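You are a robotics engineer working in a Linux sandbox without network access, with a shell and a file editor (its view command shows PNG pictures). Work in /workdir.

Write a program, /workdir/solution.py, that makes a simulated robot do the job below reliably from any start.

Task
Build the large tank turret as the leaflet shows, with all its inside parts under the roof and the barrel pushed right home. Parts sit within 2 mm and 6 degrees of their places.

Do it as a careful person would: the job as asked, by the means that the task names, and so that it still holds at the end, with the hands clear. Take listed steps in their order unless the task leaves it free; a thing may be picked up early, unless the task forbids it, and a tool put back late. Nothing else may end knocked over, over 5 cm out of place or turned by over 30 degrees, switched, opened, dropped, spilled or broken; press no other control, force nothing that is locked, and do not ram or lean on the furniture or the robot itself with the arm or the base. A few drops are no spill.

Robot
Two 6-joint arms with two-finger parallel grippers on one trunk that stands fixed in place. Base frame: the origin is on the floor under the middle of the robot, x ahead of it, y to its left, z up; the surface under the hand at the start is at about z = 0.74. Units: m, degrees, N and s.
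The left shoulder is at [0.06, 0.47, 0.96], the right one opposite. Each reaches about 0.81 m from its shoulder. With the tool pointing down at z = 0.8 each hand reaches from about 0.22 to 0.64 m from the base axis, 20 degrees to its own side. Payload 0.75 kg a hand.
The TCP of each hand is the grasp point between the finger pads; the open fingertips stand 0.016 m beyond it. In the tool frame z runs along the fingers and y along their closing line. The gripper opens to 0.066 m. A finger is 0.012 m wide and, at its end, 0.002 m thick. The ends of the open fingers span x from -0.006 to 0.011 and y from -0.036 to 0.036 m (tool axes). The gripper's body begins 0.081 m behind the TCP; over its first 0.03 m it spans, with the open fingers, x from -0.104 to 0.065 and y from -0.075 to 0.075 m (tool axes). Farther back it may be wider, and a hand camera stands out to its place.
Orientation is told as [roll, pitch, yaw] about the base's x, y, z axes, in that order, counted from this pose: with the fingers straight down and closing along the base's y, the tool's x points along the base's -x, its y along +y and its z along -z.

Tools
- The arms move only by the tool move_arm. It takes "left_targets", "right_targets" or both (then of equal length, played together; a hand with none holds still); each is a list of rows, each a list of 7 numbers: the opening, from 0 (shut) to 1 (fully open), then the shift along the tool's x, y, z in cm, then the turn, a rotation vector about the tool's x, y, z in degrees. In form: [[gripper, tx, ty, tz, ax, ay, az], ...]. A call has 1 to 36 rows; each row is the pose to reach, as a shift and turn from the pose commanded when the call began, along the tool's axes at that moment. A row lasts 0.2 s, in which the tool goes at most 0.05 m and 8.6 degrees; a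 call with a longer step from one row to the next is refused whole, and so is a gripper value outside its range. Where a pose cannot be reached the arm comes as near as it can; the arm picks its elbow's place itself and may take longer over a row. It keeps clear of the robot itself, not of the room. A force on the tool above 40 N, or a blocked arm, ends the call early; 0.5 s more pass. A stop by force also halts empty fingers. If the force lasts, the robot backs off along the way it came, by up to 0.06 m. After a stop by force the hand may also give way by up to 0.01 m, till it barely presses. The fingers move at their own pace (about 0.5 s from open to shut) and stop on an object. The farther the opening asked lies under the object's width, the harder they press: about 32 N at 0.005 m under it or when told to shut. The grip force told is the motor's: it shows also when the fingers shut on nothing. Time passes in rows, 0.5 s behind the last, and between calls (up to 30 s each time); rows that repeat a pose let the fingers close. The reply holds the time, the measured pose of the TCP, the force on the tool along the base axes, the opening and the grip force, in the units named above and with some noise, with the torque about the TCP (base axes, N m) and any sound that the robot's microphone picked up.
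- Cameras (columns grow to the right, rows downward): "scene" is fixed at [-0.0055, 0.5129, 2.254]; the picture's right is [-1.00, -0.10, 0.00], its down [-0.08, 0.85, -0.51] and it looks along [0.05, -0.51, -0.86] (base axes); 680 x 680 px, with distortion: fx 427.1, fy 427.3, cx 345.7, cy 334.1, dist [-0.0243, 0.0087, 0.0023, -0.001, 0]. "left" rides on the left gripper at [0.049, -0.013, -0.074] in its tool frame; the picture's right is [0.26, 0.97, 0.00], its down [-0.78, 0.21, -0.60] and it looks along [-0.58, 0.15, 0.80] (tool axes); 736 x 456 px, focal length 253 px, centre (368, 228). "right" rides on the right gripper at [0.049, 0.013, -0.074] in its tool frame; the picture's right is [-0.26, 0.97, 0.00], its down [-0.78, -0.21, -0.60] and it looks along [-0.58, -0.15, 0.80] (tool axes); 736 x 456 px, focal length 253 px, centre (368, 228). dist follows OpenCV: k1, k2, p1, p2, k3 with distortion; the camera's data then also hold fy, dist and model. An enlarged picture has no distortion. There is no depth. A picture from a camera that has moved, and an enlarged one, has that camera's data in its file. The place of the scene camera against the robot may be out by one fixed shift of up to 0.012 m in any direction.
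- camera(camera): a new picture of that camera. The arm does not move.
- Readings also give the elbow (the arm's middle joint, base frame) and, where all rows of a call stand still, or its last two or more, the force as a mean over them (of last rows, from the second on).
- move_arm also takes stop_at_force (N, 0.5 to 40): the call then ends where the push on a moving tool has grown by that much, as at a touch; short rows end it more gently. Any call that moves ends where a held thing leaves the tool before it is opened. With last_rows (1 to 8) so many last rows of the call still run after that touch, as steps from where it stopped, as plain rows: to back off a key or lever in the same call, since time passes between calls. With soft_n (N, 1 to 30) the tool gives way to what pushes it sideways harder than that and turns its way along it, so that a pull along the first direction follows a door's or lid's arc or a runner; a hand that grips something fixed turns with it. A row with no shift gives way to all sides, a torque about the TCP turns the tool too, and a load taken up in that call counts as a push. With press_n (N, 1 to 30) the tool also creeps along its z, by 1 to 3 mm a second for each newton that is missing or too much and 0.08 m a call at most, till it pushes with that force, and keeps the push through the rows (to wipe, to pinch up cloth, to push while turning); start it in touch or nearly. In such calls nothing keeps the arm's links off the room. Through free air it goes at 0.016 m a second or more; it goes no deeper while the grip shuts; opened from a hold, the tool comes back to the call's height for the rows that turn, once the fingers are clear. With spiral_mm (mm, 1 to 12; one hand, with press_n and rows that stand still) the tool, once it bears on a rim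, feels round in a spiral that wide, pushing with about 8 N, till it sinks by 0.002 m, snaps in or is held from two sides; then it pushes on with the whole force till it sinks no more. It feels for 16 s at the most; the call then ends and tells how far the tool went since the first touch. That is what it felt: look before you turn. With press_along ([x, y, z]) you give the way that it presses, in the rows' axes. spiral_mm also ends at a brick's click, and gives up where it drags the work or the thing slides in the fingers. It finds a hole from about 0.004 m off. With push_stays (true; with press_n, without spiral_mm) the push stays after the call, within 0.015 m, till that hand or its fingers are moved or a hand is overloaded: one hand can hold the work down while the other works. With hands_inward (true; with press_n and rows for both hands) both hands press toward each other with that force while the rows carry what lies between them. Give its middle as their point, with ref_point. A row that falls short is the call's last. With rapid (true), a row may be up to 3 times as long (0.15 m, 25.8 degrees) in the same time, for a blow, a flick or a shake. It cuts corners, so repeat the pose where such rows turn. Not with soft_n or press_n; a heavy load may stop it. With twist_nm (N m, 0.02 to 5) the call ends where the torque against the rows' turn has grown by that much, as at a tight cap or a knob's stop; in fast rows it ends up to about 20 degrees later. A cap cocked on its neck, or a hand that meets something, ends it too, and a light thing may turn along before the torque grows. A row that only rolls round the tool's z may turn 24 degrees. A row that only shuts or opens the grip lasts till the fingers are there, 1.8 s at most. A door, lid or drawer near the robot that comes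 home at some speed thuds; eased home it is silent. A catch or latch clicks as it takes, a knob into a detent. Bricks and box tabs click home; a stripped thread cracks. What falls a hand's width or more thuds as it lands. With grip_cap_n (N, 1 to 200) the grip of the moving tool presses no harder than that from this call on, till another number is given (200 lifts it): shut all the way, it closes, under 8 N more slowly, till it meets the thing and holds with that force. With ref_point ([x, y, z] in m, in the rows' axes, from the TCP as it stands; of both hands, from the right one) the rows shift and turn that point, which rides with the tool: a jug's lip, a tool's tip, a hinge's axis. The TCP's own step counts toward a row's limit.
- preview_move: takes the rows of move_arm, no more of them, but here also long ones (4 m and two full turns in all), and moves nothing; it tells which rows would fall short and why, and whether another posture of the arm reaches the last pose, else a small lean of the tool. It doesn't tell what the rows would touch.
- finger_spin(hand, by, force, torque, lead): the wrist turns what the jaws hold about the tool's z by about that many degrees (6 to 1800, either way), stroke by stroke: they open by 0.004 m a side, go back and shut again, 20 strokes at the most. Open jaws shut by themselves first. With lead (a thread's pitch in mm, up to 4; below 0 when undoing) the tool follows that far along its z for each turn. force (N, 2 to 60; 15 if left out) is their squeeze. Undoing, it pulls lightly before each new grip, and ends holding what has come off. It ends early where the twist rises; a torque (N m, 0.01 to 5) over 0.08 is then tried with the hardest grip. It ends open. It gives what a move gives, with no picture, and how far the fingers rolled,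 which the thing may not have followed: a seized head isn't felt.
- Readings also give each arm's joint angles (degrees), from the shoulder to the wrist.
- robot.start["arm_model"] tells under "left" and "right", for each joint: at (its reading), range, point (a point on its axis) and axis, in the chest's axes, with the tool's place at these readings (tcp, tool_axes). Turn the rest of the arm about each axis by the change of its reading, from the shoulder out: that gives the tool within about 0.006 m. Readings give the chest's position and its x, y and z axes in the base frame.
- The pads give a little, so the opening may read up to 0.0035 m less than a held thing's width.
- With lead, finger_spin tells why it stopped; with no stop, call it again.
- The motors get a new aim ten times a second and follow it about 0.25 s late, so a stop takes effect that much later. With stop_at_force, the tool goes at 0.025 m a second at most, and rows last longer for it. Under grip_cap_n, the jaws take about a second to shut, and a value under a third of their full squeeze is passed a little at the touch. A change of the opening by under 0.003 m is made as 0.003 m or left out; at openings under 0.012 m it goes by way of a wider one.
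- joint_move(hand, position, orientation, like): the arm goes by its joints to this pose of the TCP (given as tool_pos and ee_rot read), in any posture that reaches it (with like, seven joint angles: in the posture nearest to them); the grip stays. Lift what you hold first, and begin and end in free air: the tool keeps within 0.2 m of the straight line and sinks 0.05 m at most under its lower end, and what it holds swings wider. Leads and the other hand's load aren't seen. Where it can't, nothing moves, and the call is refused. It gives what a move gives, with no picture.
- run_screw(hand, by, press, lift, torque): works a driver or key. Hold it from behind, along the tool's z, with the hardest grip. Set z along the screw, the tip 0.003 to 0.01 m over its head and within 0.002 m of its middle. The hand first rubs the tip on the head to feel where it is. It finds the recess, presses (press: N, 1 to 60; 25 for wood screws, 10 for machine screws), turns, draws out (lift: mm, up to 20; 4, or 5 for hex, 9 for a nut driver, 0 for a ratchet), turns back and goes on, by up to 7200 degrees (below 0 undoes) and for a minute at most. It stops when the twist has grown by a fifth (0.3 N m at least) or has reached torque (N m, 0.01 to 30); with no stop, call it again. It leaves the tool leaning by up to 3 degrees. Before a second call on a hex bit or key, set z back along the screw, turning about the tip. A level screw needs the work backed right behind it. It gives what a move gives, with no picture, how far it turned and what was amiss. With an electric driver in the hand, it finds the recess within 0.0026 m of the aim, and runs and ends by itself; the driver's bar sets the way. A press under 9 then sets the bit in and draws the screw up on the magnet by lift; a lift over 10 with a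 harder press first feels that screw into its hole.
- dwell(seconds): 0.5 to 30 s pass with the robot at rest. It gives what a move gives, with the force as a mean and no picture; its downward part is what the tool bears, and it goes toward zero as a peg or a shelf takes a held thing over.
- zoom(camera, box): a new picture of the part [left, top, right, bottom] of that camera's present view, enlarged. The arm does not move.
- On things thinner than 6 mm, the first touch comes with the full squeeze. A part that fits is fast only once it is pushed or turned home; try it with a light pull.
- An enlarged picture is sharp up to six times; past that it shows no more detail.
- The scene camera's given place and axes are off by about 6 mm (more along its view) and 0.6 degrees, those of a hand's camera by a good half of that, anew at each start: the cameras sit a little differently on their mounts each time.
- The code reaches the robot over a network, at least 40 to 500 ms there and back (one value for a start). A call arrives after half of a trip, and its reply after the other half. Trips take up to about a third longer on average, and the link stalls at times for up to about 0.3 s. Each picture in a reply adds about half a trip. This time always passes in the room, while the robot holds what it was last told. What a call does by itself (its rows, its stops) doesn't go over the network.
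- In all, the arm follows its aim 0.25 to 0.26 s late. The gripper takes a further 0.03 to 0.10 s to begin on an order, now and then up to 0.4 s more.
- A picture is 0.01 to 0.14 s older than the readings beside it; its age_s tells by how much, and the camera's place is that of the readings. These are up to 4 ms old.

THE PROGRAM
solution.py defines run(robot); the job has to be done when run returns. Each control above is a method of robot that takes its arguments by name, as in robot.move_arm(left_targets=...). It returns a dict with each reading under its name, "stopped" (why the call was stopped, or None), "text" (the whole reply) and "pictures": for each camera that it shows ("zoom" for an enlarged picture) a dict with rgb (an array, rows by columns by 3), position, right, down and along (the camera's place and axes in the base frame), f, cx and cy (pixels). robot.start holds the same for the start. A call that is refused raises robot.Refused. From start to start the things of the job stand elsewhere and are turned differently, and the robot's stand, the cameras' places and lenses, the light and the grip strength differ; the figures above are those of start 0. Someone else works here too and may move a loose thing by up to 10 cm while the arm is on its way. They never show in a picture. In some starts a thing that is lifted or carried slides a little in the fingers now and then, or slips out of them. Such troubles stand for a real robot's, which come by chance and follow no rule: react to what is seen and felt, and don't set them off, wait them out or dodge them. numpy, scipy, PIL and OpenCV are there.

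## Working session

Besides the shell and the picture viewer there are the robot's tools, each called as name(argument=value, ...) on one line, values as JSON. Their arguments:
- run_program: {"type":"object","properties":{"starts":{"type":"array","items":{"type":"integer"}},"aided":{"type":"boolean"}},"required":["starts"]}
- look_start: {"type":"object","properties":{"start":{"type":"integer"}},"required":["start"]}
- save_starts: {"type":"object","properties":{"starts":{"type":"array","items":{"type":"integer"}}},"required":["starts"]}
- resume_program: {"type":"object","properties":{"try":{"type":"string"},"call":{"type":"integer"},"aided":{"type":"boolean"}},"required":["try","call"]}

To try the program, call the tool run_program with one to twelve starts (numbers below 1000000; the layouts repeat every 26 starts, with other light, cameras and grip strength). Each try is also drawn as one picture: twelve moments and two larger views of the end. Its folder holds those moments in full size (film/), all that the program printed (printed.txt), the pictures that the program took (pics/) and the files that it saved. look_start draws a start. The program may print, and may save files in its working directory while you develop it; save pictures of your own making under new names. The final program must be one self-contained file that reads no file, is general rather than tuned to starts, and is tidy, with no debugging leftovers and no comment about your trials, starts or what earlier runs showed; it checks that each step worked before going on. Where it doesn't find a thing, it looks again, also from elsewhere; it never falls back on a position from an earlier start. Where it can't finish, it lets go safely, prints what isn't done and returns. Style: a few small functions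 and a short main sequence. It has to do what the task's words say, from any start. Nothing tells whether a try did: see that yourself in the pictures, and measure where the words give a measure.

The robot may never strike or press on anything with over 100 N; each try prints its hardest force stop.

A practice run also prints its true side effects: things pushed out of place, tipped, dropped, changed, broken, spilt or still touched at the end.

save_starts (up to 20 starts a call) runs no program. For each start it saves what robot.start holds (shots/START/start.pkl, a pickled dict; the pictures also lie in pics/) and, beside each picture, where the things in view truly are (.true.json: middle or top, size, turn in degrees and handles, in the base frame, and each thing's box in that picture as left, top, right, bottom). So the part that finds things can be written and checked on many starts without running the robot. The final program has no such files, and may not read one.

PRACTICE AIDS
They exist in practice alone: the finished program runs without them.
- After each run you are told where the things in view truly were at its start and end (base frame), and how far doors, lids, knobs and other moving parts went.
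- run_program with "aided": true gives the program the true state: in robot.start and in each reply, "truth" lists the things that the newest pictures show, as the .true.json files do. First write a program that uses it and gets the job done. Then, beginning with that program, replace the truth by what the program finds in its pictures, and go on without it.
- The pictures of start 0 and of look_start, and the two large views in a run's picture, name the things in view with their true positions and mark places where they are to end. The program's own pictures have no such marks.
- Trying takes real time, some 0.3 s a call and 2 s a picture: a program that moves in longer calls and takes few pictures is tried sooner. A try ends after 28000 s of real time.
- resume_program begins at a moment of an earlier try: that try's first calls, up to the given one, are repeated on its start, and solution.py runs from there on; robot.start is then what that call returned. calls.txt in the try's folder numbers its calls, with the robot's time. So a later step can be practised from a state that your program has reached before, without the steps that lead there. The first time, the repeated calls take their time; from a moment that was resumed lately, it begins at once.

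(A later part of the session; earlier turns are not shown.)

View /workdir/pics/sheet.png

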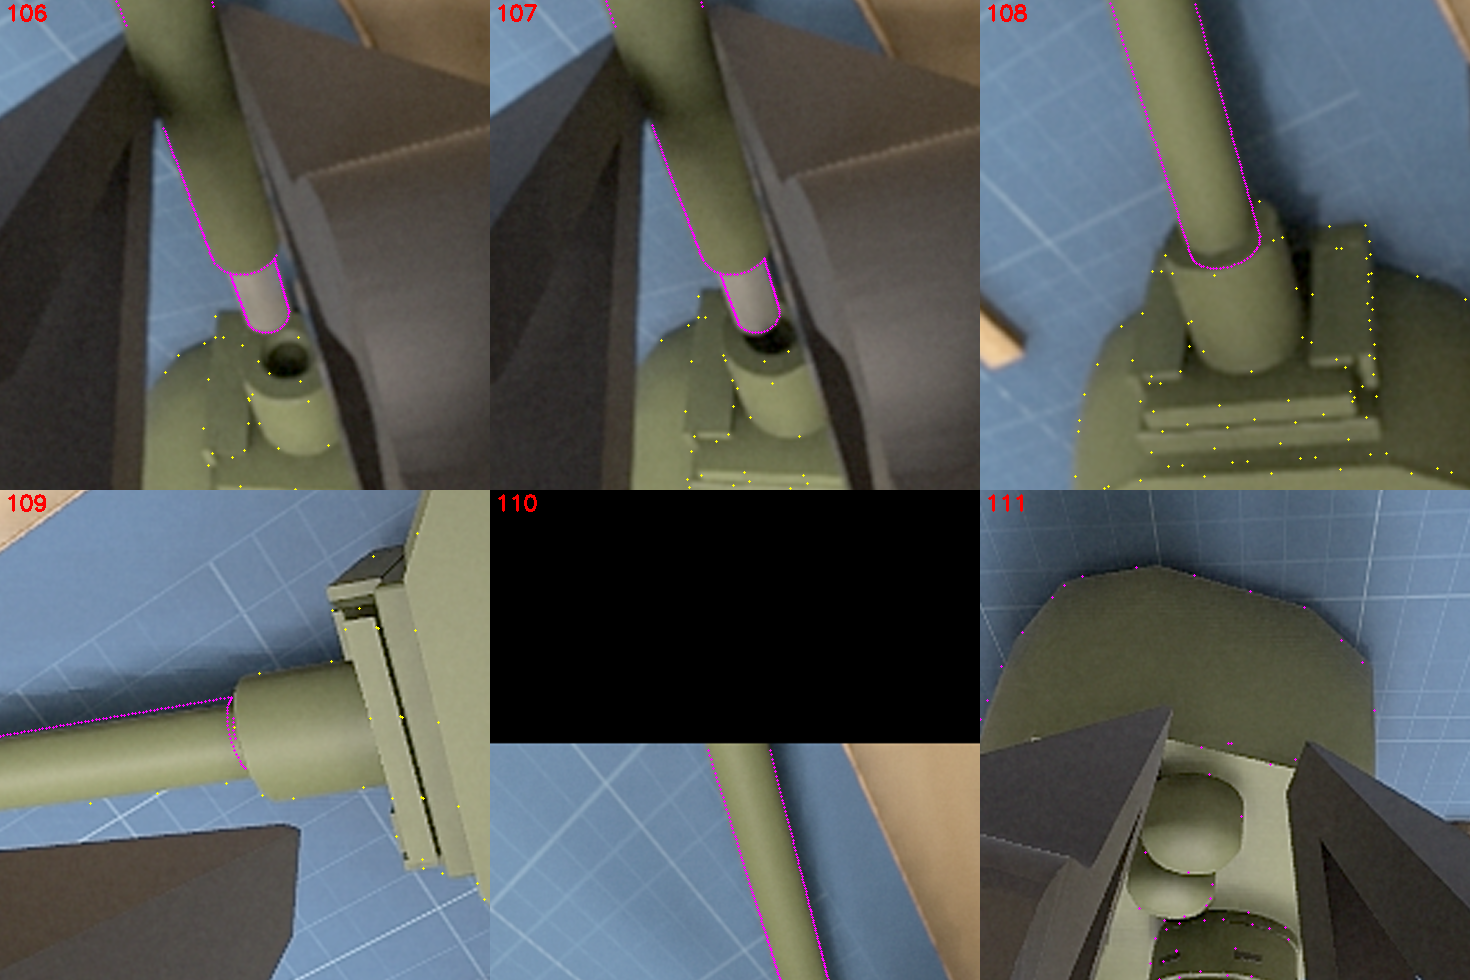

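```bash
cd /workdir; ls; ls src dev; wc -l src/*.py; cat src/a_geom.py src/b_shapes.py
```

```text
dev
pics
runs
shots
solution.py
src
start0
dev:
P.pkl
allcams.py
base.py
boardfit.py
cal.pkl
cams.pkl
cams2.pkl
cover.py
env.py
events.py
fing.py
kin.py
layouts.py
logger.py
mk.sh
mock.py
plot.py
report.py
resume.py
shapefit.py
shapes0.py
sheet.py
t_body.py
t_cal.py
t_cal2.py
t_cal3.py
t_cam.py
t_fing.py
t_follow.py
t_grid.py
t_mount.py
t_paint.py
t_plan.py
t_prop.py
t_res.py
t_search.py
t_site.py
t_stiff.py
t_told.py
util.py
view.py
x_barrel.py
x_build.py
x_ctl.py
x_ins.py
x_joint.py
x_map.py
x_prev.py
x_search.py
x_survey.py

src:
a_geom.py
b_shapes.py
c_vision.py
d_arm.py
e_scene.py
e_scene2.py
f_bench.py
  144 src/a_geom.py
  172 src/b_shapes.py
  233 src/c_vision.py
  194 src/d_arm.py
  136 src/e_scene.py
  113 src/e_scene2.py
  327 src/f_bench.py
 1319 total
"""Builds the large tank turret of the leaflet with two arms and their hand cameras.

Lengths are in millimetres, angles in degrees, and poses are 4 x 4 matrices in the base frame.
"""
import copy
import itertools

import cv2
import numpy as np
from scipy.ndimage import maximum_filter1d
from scipy.optimize import least_squares
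from scipy.spatial.transform import Rotation

# ---------------------------------------------------------------- poses and meshes

X, Y, Z = np.eye(3)
inv = np.linalg.inv
norm = np.linalg.norm


class Trouble(Exception):
    """A step did not work out."""


def best(found):
    """Of some (thing, score) pairs, the one with the highest score."""
    return max(found, key=lambda pair: pair[1])


def unit(v):
    return v / np.maximum(norm(v, axis=-1, keepdims=True), 1e-9)


def pose(axes=np.eye(3), place=(0, 0, 0)):
    T = np.eye(4)
    T[:3, :3], T[:3, 3] = axes, place
    return T


def shift(x=0, y=0, z=0):
    return pose(place=(x, y, z))


def turn(axis, degrees=1):
    return pose(Rotation.from_rotvec(np.multiply(axis, degrees), degrees=True).as_matrix())


def motion(x):
    """The pose with rotation vector x[:3] and shift x[3:]."""
    return shift(*x[3:]) @ turn(x[:3])


def upright(up):
    """The least turn that makes a direction point up."""
    return pose(Rotation.align_vectors([Z], [up])[0].as_matrix())


def rotation_vector(T):
    return Rotation.from_matrix(T[:3, :3]).as_rotvec(degrees=True)


def apply(T, points):
    return points @ T[:3, :3].T + T[:3, 3]


def apply_each(poses, points):
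    return points @ np.swapaxes(poses[:, :3, :3], 1, 2) + poses[:, None, :3, 3]


def lathe(profile, paint, at=np.eye(4), sides=24):
    """A turned body; its (radius, height) profile runs outward, upward and inward."""
    a = np.radians(np.arange(sides) * 360 / sides)
    return apply(at, np.array([np.c_[r * np.cos(a), r * np.sin(a), np.full(sides, z)] for r, z in profile])), paint


def prism(outline, profile, paint):
    """A body over a convex outline; its profile holds (outset, height), with outset None for the middle."""
    outline = np.array(outline, float)
    after = unit(np.roll(outline, -1, 0) - outline) @ [[0, -1], [1, 0]]
    before = np.roll(after, 1, 0)
    mitre = (after + before) / (1 + (after * before).sum(1))[:, None]
    rings = [0 * outline + outline.mean(0) if d is None else outline + d * mitre for d, _ in profile]
    return np.array([np.c_[ring, np.full(len(ring), z)] for ring, (_, z) in zip(rings, profile)]), paint


def oblong(x0, x1, y0, y1):
    return [(x0, y0), (x1, y0), (x1, y1), (x0, y1)]


def box(x0, x1, y0, y1, z0, z1, paint, at=np.eye(4)):
    rings, _ = prism(oblong(x0, x1, y0, y1), [(None, z0), (0, z0), (0, z1), (None, z1)], paint)
    return apply(at, rings), paint


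class Mesh:
    """Painted four-cornered faces and the edges between them, made of bodies given as stacks of rings."""

    def __init__(self, *bodies):
        self.bodies, faces, paints, edges, sides = bodies, [], [], [], []
        for rings, paint in bodies:
            ahead = np.roll(rings, -1, 1)
            bands, n = len(rings) - 1, rings.shape[1]
            index = len(paints) + np.arange(bands * n).reshape(bands, n)
            faces.append(np.stack([rings[:-1], ahead[:-1], ahead[1:], rings[1:]], 2).reshape(-1, 4, 3))
            paints += list(np.repeat(np.broadcast_to(paint, bands), n))
            for end, axis in ((ahead[:-1], 0), (rings[1:], 1)):
                edges.append(np.stack([rings[:-1], end], 2).reshape(-1, 2, 3))
                sides.append(np.c_[index.ravel(), np.roll(index, 1, axis).ravel()])
        self.faces, self.paints = np.concatenate(faces), np.array(paints)
        self.edges, self.sides = np.concatenate(edges), np.concatenate(sides)
        self.normals = unit(np.cross(self.faces[:, 2] - self.faces[:, 0], self.faces[:, 3] - self.faces[:, 1]))
        a, b = self.sides.T
        self.marked = ((self.normals[a] * self.normals[b]).sum(1) < .8) | (self.paints[a] != self.paints[b])
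        self.corners = np.unique(self.faces.reshape(-1, 3).round(2), axis=0)
        self.middle = (self.corners.min(0) + self.corners.max(0)) / 2
        self.radius = norm(self.corners - self.middle, axis=1).max()

    def points(self, step):
        """The corners, and points about a step apart along the long edges."""
        long = self.edges[norm(self.edges[:, 1] - self.edges[:, 0], axis=1) > step]
        points = np.concatenate([self.corners] + [np.linspace(a, b, int(norm(b - a) / step) + 2) for a, b in long])
        return points[np.unique((3 * points / step).round(), axis=0, return_index=True)[1]]

    def joined(self, other, T):
        return Mesh(*self.bodies, *[(apply(T, rings), paint) for rings, paint in other.bodies])


def first_hit(faces, rays):
    """Depth and index of the face that each ray from the origin meets first; index -1 for none."""
    normals = np.cross(faces[:, 2] - faces[:, 0], faces[:, 3] - faces[:, 1])
    offsets = (normals * faces[:, 0]).sum(1)
    front = np.flatnonzero(offsets < 0)
    walls = np.cross(faces[front], np.roll(faces[front], -1, 1)).astype('f4')
    rays = rays.astype('f4')
    inside = np.ones((len(rays), len(front)), bool)
    for k in range(4):
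        inside &= rays @ walls[:, k].T <= 1e-4
    ray, face = np.nonzero(inside)
    face = front[face]
    reach = offsets[face] / np.minimum((rays[ray] * normals[face]).sum(1), -1e-9)
    order = np.argsort(-reach)
    depth, index = np.full(len(rays), np.inf), np.full(len(rays), -1)
    depth[ray[order]], index[ray[order]] = reach[order], face[order]
    return depth, index


# ---------------------------------------------------------------- the kit, the board and the hand

GREEN, BROWN, BRASS, RED, BLACK, GREY, WHITE, STEEL, WOOD, BLUE = range(10)
ALONG_X, ALONG_Y, DOWN = turn(Y, 90), turn(X, -90), turn(Y, 180)
TABLE, BOARD_TOP, BOARD_HALF, GRID = 740, 748, np.array([150, 400]), 50
RIM = [(87.5, 25.1), (78.5, 38.5), (61.5, 50.2), (34.8, 59.4), (-1.1, 61.5), (-31.8, 55.4), (-59.2, 47.2),
       (-78.6, 36.5), (-87.5, 19.1)]
RIM += [(x, -y) for x, y in RIM[::-1]]
LARGE = 60
RACK_AT, RADIO_AT, BREECH_AT, PEGS_AT = (-54.3, 0), (28, 36.4), (41.4, 0), [(-14, 30), (-14, -30)]
CUPOLA_AT, HATCH_AT = (-2.2, 27.1), (5.8, -27.9)
BORE = shift(126.5, 0, 26.5) @ ALONG_X


def rod(radius, z0, z1, paint, at=np.eye(4), sides=12):
    return lathe([(0, z0), (radius, z0), (radius, z1), (0, z1)], paint, at, sides)


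def frame(x, y, a, b):
    return prism(oblong(x - a, x + a, y - b, y + b), [(.3, 4), (2.1, 4), (2.1, 10.5), (1.8, 10.5), (.3, 8.5), (.3, 4)], GREY)


def ring(at, inner, outer):
    return lathe([(inner, 3), (outer, 3), (outer, 6.3), (inner + 1, 6.3), (inner, 5), (inner, 3)], GREEN, shift(*at))


SHELL = Mesh(
    prism(RIM, [(None, 0), (2.4, 0), (5.6, 10), (4.7, 20), (2.4, 35), (0, 50), (-3.3, 50), (1.4, 20), (-3.7, 4), (None, 4)],
          [GREEN] * 6 + [WHITE] * 3),
    frame(*RACK_AT, 13, 28), frame(*RADIO_AT, 15, 8), frame(*BREECH_AT, 20, 10),
    *[lathe([(0, 4), (3, 4), (3, 14.7), (1.8, 16), (0, 16)], GREY, shift(*at), 12) for at in PEGS_AT],
    box(88, 94.5, -24, 24, 0, 46.5, GREEN), box(94.5, 103, -24, 24, 0, 7.5, GREEN),
    *[box(94.5, 100.5, y, y + 3.7, 7.5, 39, GREEN) for y in (-24, 20.3)],
    *[box(100.5, 103, y, y + 11, 7.5, 39, GREEN) for y in (-24, 13)])
ROOF = Mesh(
    prism(RIM, [(None, -6), (-5.2, -6), (-3.2, 0), (0, 0), (0, 3), (None, 3)], [GREY] * 2 + [GREEN] * 3),
    ring(CUPOLA_AT, 18.3, 23), ring(HATCH_AT, 13.3, 17.3),
    *[lathe([(0, 3), (11, 3), (11, 13.5), (10, 15.3), (6, 17.1), (0, 17.7)], GREEN, shift(x), 16) for x in (-46.2, -69.3)],
    *[rod(4.5, 3, 6.4, GREEN, shift(53.2, y)) for y in (-24, 24)])
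RADIO = Mesh(box(-15, 15, -8, 8, 0, 27, BLACK), box(-12, 12, -5, 5, 27, 27.1, WHITE),
             *[rod(2.4, 27.1, 27.4, RED, shift(x), 8) for x in (-7.5, 0, 7.5)])
RACK = Mesh(box(-13, 13, -28, 28, 0, 10, WHITE), *[box(-12.9, 12.9, y - 1.5, y + 1.5, 10, 30, WHITE) for y in (-18, 18)],
            *[rod(4, -28, 28, BRASS, shift(x, 0, z) @ ALONG_Y) for x in (-8.6, 0, 8.6) for z in (15, 24.5)])
SEAT = Mesh(lathe([(0, 10), (3, 10), (3, 1.5), (4.5, 0), (8, 0), (8, 14), (9.2, 14), (11, 15.8), (11, 24.2), (9.2, 26), (0, 26)],
                  [GREY] * 5 + [BROWN] * 5))
BREECH = Mesh(box(-20, 20, -10, 10, 0, 21.7, BLACK), box(-33.6, -5, -12, 12, 12.6, 37, STEEL),
              box(-26.5, -12, -7, 7, 37, 37.1, BLACK), rod(8, -5, 38, GREY, shift(z=28) @ ALONG_X, 24))
CUPOLA = Mesh(lathe([(15, -6), (16.8, -6), (18, -4.7), (18, 0), (23, 0), (23, 16), (16.3, 16), (15, 14.7), (15, 0), (15, -6)],
                    [GREY] * 3 + [GREEN] * 5 + [GREY], sides=30),
              *[box(22, 23.4, -4, 4, 9, 11, BLACK, turn(Z, a)) for a in range(0, 360, 60)])
WIDE_HATCH = Mesh(lathe([(0, -6), (13.5, -6), (14.7, -4.7), (14.7, 0), (21, 0), (21, 2), (6.5, 3.6), (6.5, 10), (6.5, 12),
                         (6.5, 13.5), (5, 15), (0, 15)], [GREY] * 3 + [GREEN] * 4 + [BLACK] + [GREEN] * 3))
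SMALL_HATCH = Mesh(lathe([(0, -6), (11.8, -6), (13, -4.7), (13, 0), (17, 0), (17, 2), (16, 3), (0, 3)], [GREY] * 3 + [GREEN] * 4),
                   box(-9.3, 9.3, -2.5, 2.5, 3, 12.8, GREY))
MANTLET = Mesh(box(0, 5, -20, 20, 0, 38, GREEN),
               lathe([(0, 5), (11, 5), (11, 31.5), (6.3, 31.5), (4.65, 30), (4.65, 7), (0, 7)], GREEN, shift(z=19) @ ALONG_X))
BARREL = Mesh(lathe([(0, -25), (3.3, -25), (4.5, -23.8), (4.5, 0), (6.6, 0), (4.3, 205), (4.8, 205), (4.8, 212), (0, 212)],
                    [STEEL] * 3 + [GREEN] * 5, sides=16))
SITE = Mesh(*[prism(RIM, [(None, 0), (d, 0), (d, 50), (None, 50)], GREEN) for d in (14, 0, -15)], box(80, 138, -32, 32, 0, 50, GREEN))
FINGERTIP, FULL_OPEN = 16.5, 66
FINGER = [(-55, -32, 29, 6.5, 25), (-42, -25, 25, 6, 25), (-26, -16.7, 16.8, 4, 19.3), (FINGERTIP, -1.4, 8.4, 0, 1.9)]


def fingers(opening, sections=FINGER):
    """Both fingers in the tool frame, from sections (z, back, front, inner face, outer face)."""
    bodies = []
    for side in (1, -1):
        rings = [np.c_[oblong(x0, x1, *sorted(side * (opening / 2 + np.array([y0, y1])))), [z] * 4]
                 for z, x0, x1, y0, y1 in sections]
        bodies.append((np.array([0 * rings[0] + rings[0].mean(0), *rings, 0 * rings[0] + rings[-1].mean(0)]), BLACK))
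    return Mesh(*bodies)


FINGER_POINTS = fingers(.2).points(5)
BODY_POINTS = Mesh(box(-108, 69, -79, 79, -110, -77, BLACK), box(-36, 78, -40, 40, -77, -57, BLACK),
                   box(-36, 33, -79, 79, -77, -55, BLACK)).points(16)


def hand_points(openings):
    """Points of the hand in the tool frame, for each of some openings."""
    spread = np.r_[np.sign(FINGER_POINTS * Y), 0 * BODY_POINTS] / 2
    return np.r_[FINGER_POINTS, BODY_POINTS] + np.multiply.outer(np.minimum(openings, FULL_OPEN), spread)


# Fixed on the board, in its frame: the cradle's four blocks, the mantlet's stand, the barrel's notched rests and the label.
FITTINGS = [(-24, -11, 29, 69, 9), (121, 134, 29, 69, 9), (35, 75, 144, 158, 9), (35, 75, -62, -48, 9),
            (-66, -14, -131, -114, 14), (-49, -30, -151, -137, 14),
            *[(x0, x1, y, y + 16, z) for y in (-103, -239) for x0, x1, z in ((-125, -120, 18), (-120, -104, 10.5), (-104, -99, 18))],
            (-149, -131, 214, 378, 0)]
BOARD = Mesh(box(-150, 150, -400, 400, -8, 0, BLUE), *[box(x0, x1, y0, y1, -1, z, WOOD) for x0, x1, y0, y1, z in FITTINGS])
LEAFLET = Mesh(*[box(165 + z / 2.75, 400, -240, 195, 0, z + 30, WHITE) for z in range(40, 265, 30)])  # room left for it
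TRUNK = Mesh(box(0, 175, -700, 700, 0, 850, BLACK))  # room left for the plate that the arms stand on, in the base frame
LEANS, ROUND = (0, 8, -8, 16, -16, 25, -25, 34, -34, 43, -43, 52, -52), range(0, 360, 20)
FLIPS = LEANS + tuple(sign * a for a in (65, 90, 102, 115, 135, 180) for sign in (1, -1))


def grips(width, at, past, headings=(0, 180), leans=LEANS, cost=0):
    """Tool poses that hold a part round the origin of `at`, with the fingertips that far past it."""
    return [(at @ turn(Z, heading) @ turn(Y, -lean) @ DOWN @ shift(-3.5, 0, past - FINGERTIP), width, cost)
            for heading in headings for lean in leans]


def wall_grips(a, b):
    """Grips on the shell's wall between two of its corners; they cost more where the shell would swing in them."""
    at = shift(*(a + b) / 2) @ turn(Z, np.degrees(np.arctan2(*(a - b)[1::-1])))
    return grips(6, at @ turn(X, 9), 10, cost=abs(at[:3, 0] @ at[:3, 3]) / 12)


def closes_freely(points, grip, width):
    """Whether the fingers come down to that width without meeting any of a part's points."""
    x, y, z = apply(inv(grip), points).T
    back, front, inner = (np.interp(z, np.array(FINGER)[:, 0], edge) for edge in np.array(FINGER)[:, 1:4].T)
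    return not ((z < FINGERTIP + .3) & (x > back - 1.2) & (x < front + 1.2) & (np.abs(y) > width / 2 + inner + 1.2)).any()


class Part:
    """A thing of the kit: its place in the turret, how it may lie and be held, and where it is now.

    `turns` counts the ways round that it fits, `sink` is how deep it goes in, and `ups` point up when it lies at rest."""

    def __init__(self, name, mesh, colours, place, turns, sink, ups, holds):
        self.name, self.mesh, self.colours, self.turns, self.sink = name, mesh, colours, turns, sink
        self.places = np.array([place @ turn(Z, a) for a in np.arange(0, 360, 360 / turns)])
        self.rests = [upright(up) for up in unit(np.array(ups, float))]
        fine = mesh.points(2)
        holds = [hold for hold in holds if mesh.radius > LARGE or closes_freely(fine, *hold[:2])]
        self.grips, self.widths, self.costs = map(np.array, zip(*holds))
        self.points, self.pose = mesh.points(6), None

    def laid_flat(self, T):
        """The pose in which the part would lie on level ground that is nearest to a given one."""
        ups = np.array([(T @ inv(self.places[0]) @ place @ inv(rest))[:3, 2] for place in self.places for rest in self.rests])
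        middle = shift(*apply(T, self.mesh.middle))
        return middle @ upright(ups[ups[:, 2].argmax()]) @ inv(middle) @ T


def kit():
    """The parts in the leaflet's order."""
    return [
        Part('shell', SHELL, [GREEN, WHITE], np.eye(4), 1, 0, [Z],
             [g for a, b in zip(RIM[2:15], RIM[3:16]) for g in wall_grips(np.r_[a, 40], np.r_[b, 40])]),
        Part('rack', RACK, [BRASS, WHITE], shift(*RACK_AT, 4), 2, 6.5, [Z, X, Y, -Z],
             grips(25.5, shift(z=25), 4.5, (90, 270)) + grips(56, shift(z=20), 5, leans=FLIPS, cost=1)),
        Part('radio', RADIO, [BLACK, RED, WHITE], shift(*RADIO_AT, 4), 2, 6.5, [Z, Y, X, -Z],
             grips(16, shift(z=21), 3.5, leans=FLIPS) + grips(30, shift(z=21), 3.5, (90, 270), FLIPS)),
        *[Part('seat', SEAT, [BROWN, GREY], shift(*at, 4), 18, 12, [Z, (1, 0, .19), (1, 0, -1.1), -Z],
               grips(22, shift(z=20), 5, ROUND, FLIPS)) for at in PEGS_AT],
        Part('breech', BREECH, [BLACK, GREY, WHITE], shift(*BREECH_AT, 4), 1, 6.5, [Z, Y, -Y, -Z],
             grips(24, shift(-12, 0, 29), 7)
             + [g for a in (90, -90) for g in grips(37, shift(-12, 0, 18.5) @ turn(X, a), 5)]
             + grips(40, shift(z=5), 3, (90, 270), [sign * a for a in range(95, 150, 10) for sign in (1, -1)], cost=3)
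             + [g for a in range(-130, 131, 20) for g in grips(16, shift(28, 0, 28) @ turn(X, a), 4, leans=LEANS[:9], cost=2)]),
        Part('mantlet', MANTLET, [GREEN], shift(95, 0, 7.5), 1, 32, [(-.285, 0, 1), X, Z, (-.33, 1, 0), (-.33, -1, 0)],
             grips(22, shift(21, 0, 19), 6, leans=FLIPS)
             + [g for a in (-90, -45, -20, 20, 45, 90) for g in grips(22, shift(21, 0, 19) @ turn(X, a), 6, leans=LEANS[:7], cost=2)]
             + grips(40, shift(2.5, 0, 30), 5, leans=FLIPS, cost=3)
             + [g for y in (-14, 14) for g in grips(5, shift(2.5, y, 33), 4, (90, 270), cost=3)]),
        Part('roof', ROOF, [GREEN], shift(z=50), 1, 6, [Z],
             grips(24.5, shift(2.2, -2.7, 3) @ turn(Z, 8.3), 6, leans=LEANS[:9])
             + grips(22, shift(-46.2, 0, 10), 5.5, (0, 30, 150, 180, 210, 330), cost=4)),
        Part('small hatch', SMALL_HATCH, [GREEN], shift(*HATCH_AT, 56.4), 2, 6, [Z, (1, 0, -1.3), (0, 1, -1.5)],
             grips(5, shift(z=9), 4) + grips(18.6, shift(z=9), 4, (90, 270), cost=.5) + grips(5, shift(z=10.5), 3.5, cost=1)
             + grips(34, shift(z=1), 3, range(0, 360, 30), FLIPS, cost=2)),
        Part('cupola', CUPOLA, [GREEN], shift(*CUPOLA_AT, 56.5), 6, 6, [Z, X, -Z], grips(46, shift(z=9), 6, range(0, 360, 15), FLIPS)),
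        Part('wide hatch', WIDE_HATCH, [GREEN], shift(*CUPOLA_AT, 72.6), 18, 6, [Z, (1, 0, -1.3)],
             grips(13, shift(z=10), 4.5, ROUND) + grips(13, shift(z=11.5), 4, ROUND, cost=1)
             + grips(42, shift(z=1), 3, (0, 180), FLIPS[7:], cost=2)),
        Part('barrel', BARREL, [GREEN], BORE, 36, 25, [(-1, 0, -.01)],
             [g for heading, cost in ((180, 0), (0, 20)) for a in range(-30, 31, 10)  # the first heading shows the spigot
              for g in grips(12.3, shift(z=45) @ turn(Z, a) @ turn(Y, -90), 4, [heading], LEANS[:11], cost)])]
```

```bash
cd /workdir; cat src/c_vision.py src/d_arm.py
```

```text
# ---------------------------------------------------------------- seeing

BOARD_BLUE = np.array([68, 100, 137])
# For each paint: redness, blueness and brightness (as in Picture.colours), and how far each may be off.
PAINTS = np.array([[-.2, -.8, 4.3, .17, .3, .65], [.8, -.55, 4.25, .2, .25, .6], [.52, -1.7, 4.6, .3, .65, .7],
                   [1.4, -.4, 4.4, .5, .3, .6], [0, 0, 3.55, .27, .35, .5], [-.05, 0, 4.1, .25, .35, .6], [.06, -.2, 4.9, .17, .25, .6],
                   [0, 0, 4.6, .4, .5, .9], [.44, -.8, 4.9, .12, .2, .45], [-.82, .7, 4.6, .2, .2, .5], [0, 0, 0, 99, 99, 99]], 'f4')


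def likeness(colours, paints):
    table = PAINTS[paints]
    return 1 / (1 + (((colours - table[..., :3]) / table[..., 3:]) ** 2).sum(-1) ** 2 / 6)


def sample(image, uv):
    flat = (uv - .5).astype('f4').reshape(-1, uv.shape[-2], 2)
    found = cv2.remap(image, flat, None, cv2.INTER_LINEAR, borderMode=cv2.BORDER_REPLICATE)
    return found.reshape(uv.shape[:-1] + image.shape[2:])


class Picture:
    """A picture of a hand's camera, with the readings of that arm."""

    def __init__(self, arm, data):
        self.arm, self.rgb, self.opening = arm, data['rgb'], arm.opening
        self.focus, self.centre = data['f'], np.array([data['cx'], data['cy']])
        self.readings = arm.inverse(arm.reading)
        self.locate()

    def locate(self):
        """Works out where the camera was, and which pixels the fingers leave clear."""
        self.tool = self.arm.forward(self.readings + self.arm.offsets)
        self.camera = self.tool @ self.arm.mount
        self.view, self.blurred = inv(self.camera), {}
        self.clear = np.ones(self.rgb.shape[:2], 'u1')
        corners = fingers(self.opening).corners
        for side in (1, -1):
            finger = np.vstack([corners[corners[:, 1] * side > 0], [-20, side * (self.opening / 2 + 40), -60]])
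            self.cover(apply(self.tool, finger), .5, self.clear)
        self.clear[[0, 1, -2, -1]] = self.clear[:, [0, 1, -2, -1]] = 0

    def cover(self, points, margin, image, value=0):
        """Paints over the convex hull of some points, and a margin round it."""
        hull = cv2.convexHull(self.project(points).astype('i4'))
        cv2.fillConvexPoly(image, hull, value)
        cv2.polylines(image, [hull], True, value, min(int(2 * margin * self.scale(points.mean(0))) + 1, 99))

    def project(self, points):
        seen = apply(self.view, points)
        return seen[..., :2] / np.maximum(seen[..., 2:], 3) * self.focus + self.centre

    def scale(self, point):
        """Pixels to the millimetre at a point."""
        return self.focus / max(apply(self.view, point)[2], 3)

    def rays(self, uv):
        return np.c_[(uv - self.centre) / self.focus, np.ones(len(uv))]

    def colours(self, blur):
        """Redness, blueness and brightness on log scales."""
        blur = 2 ** round(np.log2(max(blur, 1)))
        if blur not in self.blurred:
            logs = np.log(cv2.GaussianBlur(self.rgb * self.arm.balance.astype('f4'), (0, 0), .8 * blur) + 10)
            self.blurred[blur] = logs @ np.array([[2.5, 0, 0], [-2.5, -2.5, 1], [0, 2.5, 0]], 'f4')
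        return self.blurred[blur]

    def contour(self, mesh, T, count, others=()):
        """Points on the visible edges of a mesh: their places, normals in the picture, paints on both sides, spacing."""
        faces, edges = apply(self.view @ T, mesh.faces), apply(T, mesh.edges)
        a, b = (((mesh.normals @ (self.view @ T)[:3, :3].T) * faces[:, 0]).sum(1) < 0)[mesh.sides.T]
        edges = edges[(a != b) | (a & mesh.marked)]
        ends = np.cumsum(norm(edges[:, 1] - edges[:, 0], axis=1))
        along = (np.arange(count) + .5) * ends[-1] / count
        index = np.searchsorted(ends, along)
        tangents = unit(edges[index, 1] - edges[index, 0])
        points = edges[index, 1] - tangents * (ends[index] - along)[:, None]
        uv, depth = self.project(points), apply(self.view, points)[:, 2]
        run = self.project(points + .1 * tangents) - uv
        normals = unit(run) @ [[0, 1], [-1, 0]]
        keep = (sample(self.clear, uv) > 0) & (depth > 10) & (norm(run, axis=1) * depth > .04 * self.focus)
        points, uv, normals, depth = points[keep], uv[keep], normals[keep], depth[keep]
        faces = np.concatenate([faces] + [apply(self.view @ P, other.faces) for other, P in others])
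        paints = np.concatenate([mesh.paints] + [other.paints for other, _ in others] + [[-1]])
        reach, hit = first_hit(faces, self.rays(np.r_[uv + .1 * normals, uv - .1 * normals]))
        keep = reach.reshape(2, -1).max(0) > depth - .7
        return points[keep], normals[keep], paints[hit].reshape(2, -1)[:, keep], ends[-1] / count

    def edginess(self, uv, normals, paints, width):
        """Contrast across edges supposed at these pixels, and how well the colours on both sides suit them."""
        image = self.colours(width / 1.5)
        a, b = sample(image, uv + width * normals), sample(image, uv - width * normals)
        return norm(a - b, axis=-1), (.15 + .85 * likeness(a, paints[0])) * (.15 + .85 * likeness(b, paints[1]))

    def edges_near(self, points, normals, paints, reach):
        """Offsets (mm) and strengths of the edges within reach of contour points, along their normals."""
        scale = self.focus / apply(self.view, points)[:, 2]
        steps = np.linspace(-reach, reach, 25)[:, None]
        uv = self.project(points) + (steps * scale)[..., None] * normals
        contrast, suits = self.edginess(uv, normals, paints, max(1.5, reach * np.median(scale) / 6))
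        a, b, c = contrast[:-2], contrast[1:-1], contrast[2:]
        offsets = steps[1:-1] + reach / 24 * np.clip((a - c) / np.minimum(a - 2 * b + c, -1e-6), -1, 1)
        peaks = (b >= a) & (b > c) & (sample(self.clear, uv[1:-1]) > 0)
        return offsets, peaks * b ** 2 / (b ** 2 + .03) * suits[1:-1]


def fit(mesh, T, pictures, freedom, reaches=(5, 2.5, 1.5), others=(), count=500):
    """Moves a mesh onto the edges in pictures, within its freedom (degrees about and mm along the base axes).

    Returns the pose and the share of the visible contour that was found there."""
    pivot, start, x, score = shift(*apply(T, mesh.middle)), T, np.zeros(6), 0
    for reach in reaches:
        found = []
        for picture in pictures:
            points, normals, paints, spacing = picture.contour(mesh, T, count, others)
            if len(points) > 8:
                seen = apply(picture.view, points)
                push = np.c_[normals, -(normals * seen[:, :2]).sum(1) / seen[:, 2]] @ picture.view[:3, :3]
                J = np.c_[np.radians(np.cross(points - apply(T, mesh.middle), push)), push]
                grain = np.maximum(1, 2.5 * seen[:, 2] / picture.focus)
                offsets, strengths = picture.edges_near(points, normals, paints, reach)
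                lengths = np.where(paints[0] == paints[1], .4, 1) * spacing / grain ** 2
                found.append((J, offsets.T + (J @ x)[:, None], strengths.T, lengths))
        if not found:
            return T, 0
        J, offsets, strengths, lengths = map(np.concatenate, zip(*found))
        for spread in np.geomspace(reach / 2, reach / 5, 8):
            pulls = strengths * np.exp(-.5 * ((offsets - (J @ x)[:, None]) / spread) ** 2)
            pulls *= (lengths / (pulls.sum(1) + .1))[:, None]
            x = np.linalg.solve(J.T * pulls.sum(1) @ J + np.diag(1 / np.square(freedom)), J.T @ (pulls * offsets).sum(1))
        T = pivot @ motion(x) @ inv(pivot) @ start
        score = np.average((strengths * np.exp(-((offsets - (J @ x)[:, None]) / .8) ** 2)).max(1), weights=lengths)
    return T, score


def slide(mesh, T, picture, shifts, width, others=(), count=150):
    """The best of some shifts of a pose, judged by edges of the given coarseness (mm), and its score."""
    points, normals, paints, _ = picture.contour(mesh, T, count, others)
    if len(points) < 8:
        return T, 0
    uv = picture.project(points + shifts[:, None])
    contrast, suits = picture.edginess(uv, normals, paints, max(1.5, width * picture.scale(points.mean(0))))
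    scores = np.average(contrast / (contrast + .4) * suits, 1, np.where(paints[0] == paints[1], .4, 1))
    return shift(*shifts[scores.argmax()]) @ T, scores.max()


def lattice(reach, step, axes=(X, Y)):
    steps = np.arange(-(reach // step), reach // step + 1) * step
    return np.array(list(itertools.product(steps, repeat=len(axes)))) @ np.array(axes)


def find_mount(arm, pictures):
    """Sets where the camera sits on the hand, from the outline of the fingers."""
    tips = fingers(arm.opening, FINGER[-2:])
    tips.marked[:] = False
    tips.sides[(tips.edges[..., 2] < 0).all(1)] = 0
    picture = copy.copy(pictures[0])
    picture.rgb = np.maximum(np.sort([p.rgb for p in pictures], 0)[-2], (48 / arm.balance).astype('f4'))  # hides their hollows
    picture.blurred = {}
    picture.clear = np.ones_like(picture.clear)
    T = picture.tool
    for reach, step in ((15, 1.5), (4, .8)):
        T, _ = slide(tips, T, picture, lattice(reach, step, (X, Y, Z)), step / 1.5)
    T, score = fit(tips, T, [picture], [.1, .1, .1, 9, 9, 9])
    if score < .3:
        raise Trouble(f'the {arm.side} camera does not show the fingers')
    arm.mount = inv(T) @ picture.camera
    return score


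def blue_of(picture):
    colours = picture.colours(1)
    return ((colours[..., 1] - colours[..., 0] > .75) & (colours[..., 0] < -.3) & (colours[..., 2] > 3.7)) * picture.clear


def board_marks(picture):
    """Rays to points of the board's outline and to points of its printed grid."""
    blue, colours = cv2.morphologyEx(blue_of(picture), cv2.MORPH_OPEN, np.ones((3, 3))), picture.colours(1)
    warmth = colours[..., 0] - colours[..., 1]
    wood = ((warmth > .7) & (colours[..., 0] > .2) & (colours[..., 2] > 4.3)).astype('u1')
    rim = (np.abs(warmth + .15) < .55) * cv2.dilate(blue, np.ones((5, 5))) * cv2.dilate(wood, np.ones((5, 5))) * picture.clear
    grey = colours[..., 2] + colours[..., 0] / 5
    ridge = (grey - cv2.GaussianBlur(grey, (0, 0), 2.5)) * cv2.erode(blue, np.ones((9, 9)))
    lines = ridge > max(np.quantile(ridge, 1 - .06 * blue.mean()), .005)
    return [picture.rays(np.argwhere(mask)[::step, ::-1] + .5) for mask, step in ((rim, 3), (lines, 4))]


def on_plane(camera, rays, height=0):
    rays = rays @ camera[:3, :3].T
    return camera[:2, 3] + rays[:, :2] * (camera[2, 3] - height) / np.maximum(-rays[:, 2:], .05)


def calibrate(arms, pictures):
    """Finds each camera's mount and colour cast, the errors of the joint readings, and the pose of the board."""
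    for arm in arms:
        own = [p for p in pictures if p.arm is arm]
        arm.balance = BOARD_BLUE / np.median(np.concatenate([p.rgb[blue_of(p) > 0] for p in own]), 0)
        find_mount(arm, own)
    for picture in pictures:
        picture.locate()
    marks = [board_marks(p) for p in pictures]
    ground = lattice(700, 10).reshape(141, 141, 3) + [400, 0, BOARD_TOP]
    votes = sum(sample((2. * blue_of(p) - 1) * p.clear, p.project(ground)) * (unit(p.camera[:3, 3] - ground)[..., 2] > .5) for p in pictures)
    guess = shift(*ground.reshape(-1, 3)[cv2.blur(np.sign(votes), tuple(BOARD_HALF[::-1] // 5 + 1)).argmax()])
    doubt = np.r_[np.tile([3] * 6 + [.4] * 3 + [.4] * 3, 2), 10, 50, 50, .5]

    def unpack(x):
        return guess @ motion([0, 0, *x[24:]]), {arm: (y[:6], motion(y[6:]) @ arm.mount) for arm, y in zip(arms, x[:24].reshape(2, 12))}

    def misses(x, spread, grid):
        board, errors = unpack(x)
        out = [x / doubt]
        for picture, (rim, lines) in zip(pictures, marks):
            offsets, mount = errors[picture.arm]
            camera = inv(board) @ picture.arm.forward(picture.readings + offsets) @ mount
            miss = (np.abs(on_plane(camera, rim)) - BOARD_HALF).max(1)
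            if grid:
                off = (on_plane(camera, lines) + GRID / 2) % GRID - GRID / 2
                miss = np.r_[miss[::4], off[np.arange(len(off)), np.abs(off).argmin(1)]]
            out.append(.5 * miss / np.hypot(miss, spread))
        return np.concatenate(out)

    x = np.zeros(len(doubt))
    for stage in ((30, False), (10, False), (3, False), (3, True), (1.2, True)):
        x = least_squares(misses, x, x_scale=doubt, args=stage, max_nfev=12, ftol=1e-4).x
    board, errors = unpack(x)
    for arm in arms:
        arm.offsets, arm.mount = errors[arm]
        arm.read(arm.reply)
    for picture in pictures:
        picture.locate()
    return board


# ---------------------------------------------------------------- the arms

JOINT_LOW, JOINT_HIGH = np.array([-165, -95, 22, -140, 15, -168]), np.array([165, 67, 165, 140, 122, 168])
UPPER_ARM, FOREARM, WRIST = np.array([60, 0, 300]), 300, 200
SAG, PACE = np.array([0, -1.15, -.55, 0, 0, 0]), np.array([3, 3, 4, 6, 6, 8])
FRICTION, JERK = np.array([.24, .75, .38, .2, .17, .27]), np.array([.1, .09, .15, .13, .15, .15])


def between(A, B, share):
    """The pose that lies this share of the straight way from A to B."""
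    step = inv(A) @ B
    return A @ motion(share * np.r_[rotation_vector(step), step[:3, 3]])


def gap(A, B, lever=100):
    """How far two poses are apart, a turn being counted at the end of a lever."""
    step = inv(A) @ B
    return norm(step[:3, 3]) + lever * np.radians(norm(rotation_vector(step)))


class Arm:
    """One arm, moved so as to make up for the sag and the friction of its joints."""

    def __init__(self, robot, side):
        self.robot, self.side, self.sign = robot, side, 1 if side == 'left' else -1
        self.shoulder = np.array([60, 470 * self.sign, 960])
        self.offsets, self.sag, self.play = np.zeros(6), SAG.copy(), np.ones(6)
        self.grip, self.balance = FULL_OPEN, np.ones(3)
        self.load = self.held = None  # the part in the hand, and its pose in the tool frame
        self.read(robot.start)
        self.command = self.reading
        self.mount = inv(self.reading) @ camera_pose(robot.start['pictures'][side])

    def forward(self, q):
        elbow = shift(*self.shoulder) @ turn(Z, q[0]) @ turn(Y, q[1]) @ shift(*UPPER_ARM) @ turn(Y, q[2])
        return elbow @ shift(z=FOREARM) @ pose(Rotation.from_euler('ZYZ', q[3:], degrees=True).as_matrix()) @ shift(z=WRIST)

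    def inverse(self, T):
        """Joint angles for one pose or a stack of poses; beyond its reach the arm is stretched."""
        w = T[..., :3, 3] - WRIST * T[..., :3, 2] - self.shoulder
        upper, crank = norm(UPPER_ARM), np.arctan2(UPPER_ARM[0], UPPER_ARM[2])
        bend = np.arccos(np.clip(((w * w).sum(-1) - upper ** 2 - FOREARM ** 2) / (2 * upper * FOREARM), -1, 1))
        lift = np.arctan2(norm(w[..., :2], axis=-1), w[..., 2]) - np.arctan2(FOREARM * np.sin(bend), upper + FOREARM * np.cos(bend))
        swing = np.arctan2(w[..., 1], w[..., 0])
        R = np.swapaxes(Rotation.from_euler('ZY', np.stack([swing, lift + bend], -1)).as_matrix(), -1, -2) @ T[..., :3, :3]
        wrist = np.arctan2(R[..., 1, 2], R[..., 0, 2]), np.arccos(np.clip(R[..., 2, 2], -1, 1)), np.arctan2(R[..., 2, 1], -R[..., 2, 0])
        return np.degrees(np.stack([swing, lift - crank, bend + crank, *wrist], -1))

    def spare(self, T):
        """Degrees that the tightest joint has left at these poses."""
        q = self.inverse(T) - self.offsets
        return np.minimum(q - JOINT_LOW, JOINT_HIGH - q).min(-1)

    def read(self, reply):
        angles, place = reply[self.side + '_ee_rot'], reply[self.side + '_tool_pos']
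        self.reading = pose(Rotation.from_euler('xyz', angles, degrees=True).as_matrix(), 1000 * np.array(place)) @ DOWN
        self.joints = self.inverse(self.reading) + self.offsets
        self.tool = self.forward(self.joints)
        self.opening = 1000 * reply[self.side + '_opening']
        self.reply = reply

    def send(self, joint_rows):
        """Commands true joint angles, row by row, in steps that the robot takes."""
        poses = [self.command]
        for q in joint_rows:
            A, B = poses[-1], self.forward(q - self.offsets + self.sag * self.strain(q))
            n = int(max(norm(B[:3, 3] - A[:3, 3]) / 48, norm(rotation_vector(inv(A) @ B)) / 8.3)) + 1
            poses += [between(A, B, k / n) for k in range(1, n + 1)]
        for k in range(1, len(poses), 36):
            steps = inv(self.command) @ np.array(poses[k:k + 36])
            rows = [[self.grip / FULL_OPEN, *S[:3, 3] / 10, *rotation_vector(S)] for S in steps]
            self.read(self.robot.move_arm(**{self.side + '_targets': np.array(rows).tolist()}))
            self.command = self.command @ steps[-1]
            if self.reply['stopped'] or 'out of reach' in self.reply['text']:
                self.command = self.reading
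                raise Trouble(f"the {self.side} arm was stopped: {self.reply['stopped'] or 'out of reach'}")

    def strain(self, q):
        """How the shoulder's load, and with it its sag and friction, grows with the reach."""
        return np.array([1, norm(self.forward(q)[:2, 3] - self.shoulder[:2]) / 480, 1, 1, 1, 1])

    def follow(self, path, learn=True):
        """Goes through joint angles, leading each joint against its friction, and ends with no pull on them."""
        path = np.array(path)
        ways = np.clip(np.diff(np.vstack([self.joints, path]), axis=0) / .01, -1, 1)
        rows = [q + self.strain(q) * FRICTION * self.play * way for q, way in zip(path, ways)]
        self.send(rows + rows[-1:] * 2 + [path[-1]])
        if learn:
            miss = np.clip(path[-1] - self.joints, -1, 1) * np.abs(ways[-1])
            self.sag = np.clip(self.sag + miss * [.1, .4, .3, .1, .15, .1], SAG - .6, SAG + .6)
            self.play = np.clip(self.play + .06 * miss * ways[-1] / FRICTION, .5, 1.6)

    def glide(self, T, step=10, learn=True):
        """Goes straight to a pose, by that many millimetres a row."""
        n = int(gap(self.tool, T) / step) + 1
        self.follow(self.inverse(np.array([between(self.tool, T, k / n) for k in range(1, n + 1)])), learn)

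    def settle(self, T, within, point=np.zeros(3), loose=Z):
        """Nudges the tool to a pose, as judged at a point that it carries and less strictly along one direction.

        Joints stick and jerk, so only those move that do more good than harm."""
        def miss(q):
            P = self.forward(q)
            off = apply(P, point) - apply(T, point)
            return np.r_[.6 * rotation_vector(P @ inv(T)), off - .5 * (off @ loose) * loose]

        for attempt in range(12):
            now = miss(self.joints)
            note('nudge', miss=norm(now))
            if norm(now) < within * 1.05 ** attempt or (attempt > 2 and norm(now) > 3):
                break
            J = np.array([miss(self.joints + .1 * e) - now for e in np.eye(6)]).T / .1
            options = []
            for moving in list(itertools.product((0, 1), repeat=6))[1:]:
                step = np.linalg.lstsq(J * moving, -now, rcond=None)[0]
                options.append((norm(now + J @ step) ** 2 + norm(J * moving * JERK) ** 2, step))
            step = min(options, key=lambda option: option[0])[1]
            self.follow(np.linspace(self.joints, self.joints + step, int(np.abs(step).max() / .3) + 3)[1:])

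    def wiggle(self, T, twist):
        """Presses lightly toward a pose while the wrist circles and twists."""
        q, a = self.inverse(T), np.radians(np.arange(12) * 75)
        lead = self.strain(q) * FRICTION * [0, 1, .5, 0, 0, 0]
        circles = np.c_[np.zeros((12, 3)), .65 * np.cos(a) / max(np.sin(np.radians(q[4])), .5), .65 * np.sin(a), twist * np.sin(1.4 * a)]
        self.send([*(q + lead + circles), q + lead, q])

    def work_in(self, T, twist=None):
        """Goes down to a pose, wiggling where the tool is held back if a twist is given; returns how far it stays short."""
        def short():
            return self.tool[2, 3] - T[2, 3]

        stalls = 0
        while short() > .3 and stalls < 2:
            was = short()
            self.glide(shift(z=max(was - 4, -1.5)) @ T, 3, learn=False)
            note('push', lag=short(), off=(T - self.tool)[:3, 3], force=self.reply[self.side + '_wrist_force'])
            if twist and short() > max(was - 2.5, 1):
                self.wiggle(shift(z=short() - 2) @ T, twist)
                note('wiggle', lag=short(), off=(T - self.tool)[:3, 3])
            stalls = stalls + 1 if short() > was - .8 else 0
        return short()

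    def travel(self, T, lifts=lambda way: np.zeros(len(way))):
        """Goes to a pose by the joints, with each pose on the way lifted by as much as `lifts` asks for."""
        a, b = self.joints, self.inverse(T)
        way = np.array([self.forward(q) for q in np.linspace(a, b, int((np.abs(b - a) / PACE).max()) + 2)])
        way[:, 2, 3] += maximum_filter1d(np.maximum(lifts(way), 0), 3)
        if way[0, 2, 3] > self.tool[2, 3] + 3:
            self.glide(way[0], learn=False)
        self.follow(self.inverse(way[1:]))
        if way[-1, 2, 3] > T[2, 3]:
            self.glide(T)

    def jump(self, T):
        """Goes to a pose high above the table, which makes the commanded pose known."""
        angles = Rotation.from_matrix((T @ DOWN)[:3, :3]).as_euler('xyz', degrees=True)
        q = self.inverse(T) * [-self.sign, 1, 1, -self.sign, 1, -self.sign]
        self.read(self.robot.joint_move(hand=self.side, position=(T[:3, 3] / 1000).tolist(), orientation=angles.tolist(),
                                        like=np.insert(q, 2, 0).tolist()))
        self.command = T

    def look(self, point=None, size=0):
        """A picture, enlarged round a point if one is given."""
        if point is None:
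            return Picture(self, self.robot.camera(camera=self.side)['pictures'][self.side])
        data = self.robot.start['pictures'][self.side]
        seen, whole = apply(inv(self.tool @ self.mount), point), np.array(data['rgb'].shape[1::-1])
        half = whole / 2 * np.clip(2 * size * data['f'] / seen[2] / whole[1], 1 / 6, 1)
        middle = np.clip(seen[:2] / seen[2] * data['f'] + [data['cx'], data['cy']], half, whole - half)
        window = np.r_[middle - half, middle + half].round().astype(int).tolist()
        return Picture(self, self.robot.zoom(camera=self.side, box=window)['pictures']['zoom'])

    def viewpoint(self, point, distance=220):
        """A pose from which the camera sees a point clear of the fingers, from as steeply above as the arm can."""
        heading = np.degrees(np.arctan2(*(point - self.shoulder)[1::-1]))
        aim = apply(self.mount, distance * unit(np.array([0, -.45, 1])))
        poses = np.array([shift(*point) @ hand(0, 0, 0, heading, lean) @ shift(*-aim) for lean in range(0, 55, 5)])
        return poses[np.argmax(np.minimum(self.spare(poses), 8))]

        if min(opening, self.grip, self.opening + 2) < FULL_OPEN:
            self.grip = float(np.clip(opening, 0, FULL_OPEN))
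            self.send([self.joints] * 4)


def camera_pose(data):
    return pose(Rotation.from_matrix(np.array([data['right'], data['down'], data['along']]).T).as_matrix(), 1000 * np.array(data['position']))


def hand(x, y, z, heading=0, lean=0, roll=0):
    """The tool pointing down, turned to a heading, its tip leaning ahead and to the left."""
    return shift(x, y, z) @ turn(Z, heading) @ turn(Y, -lean) @ turn(X, roll) @ DOWN
```

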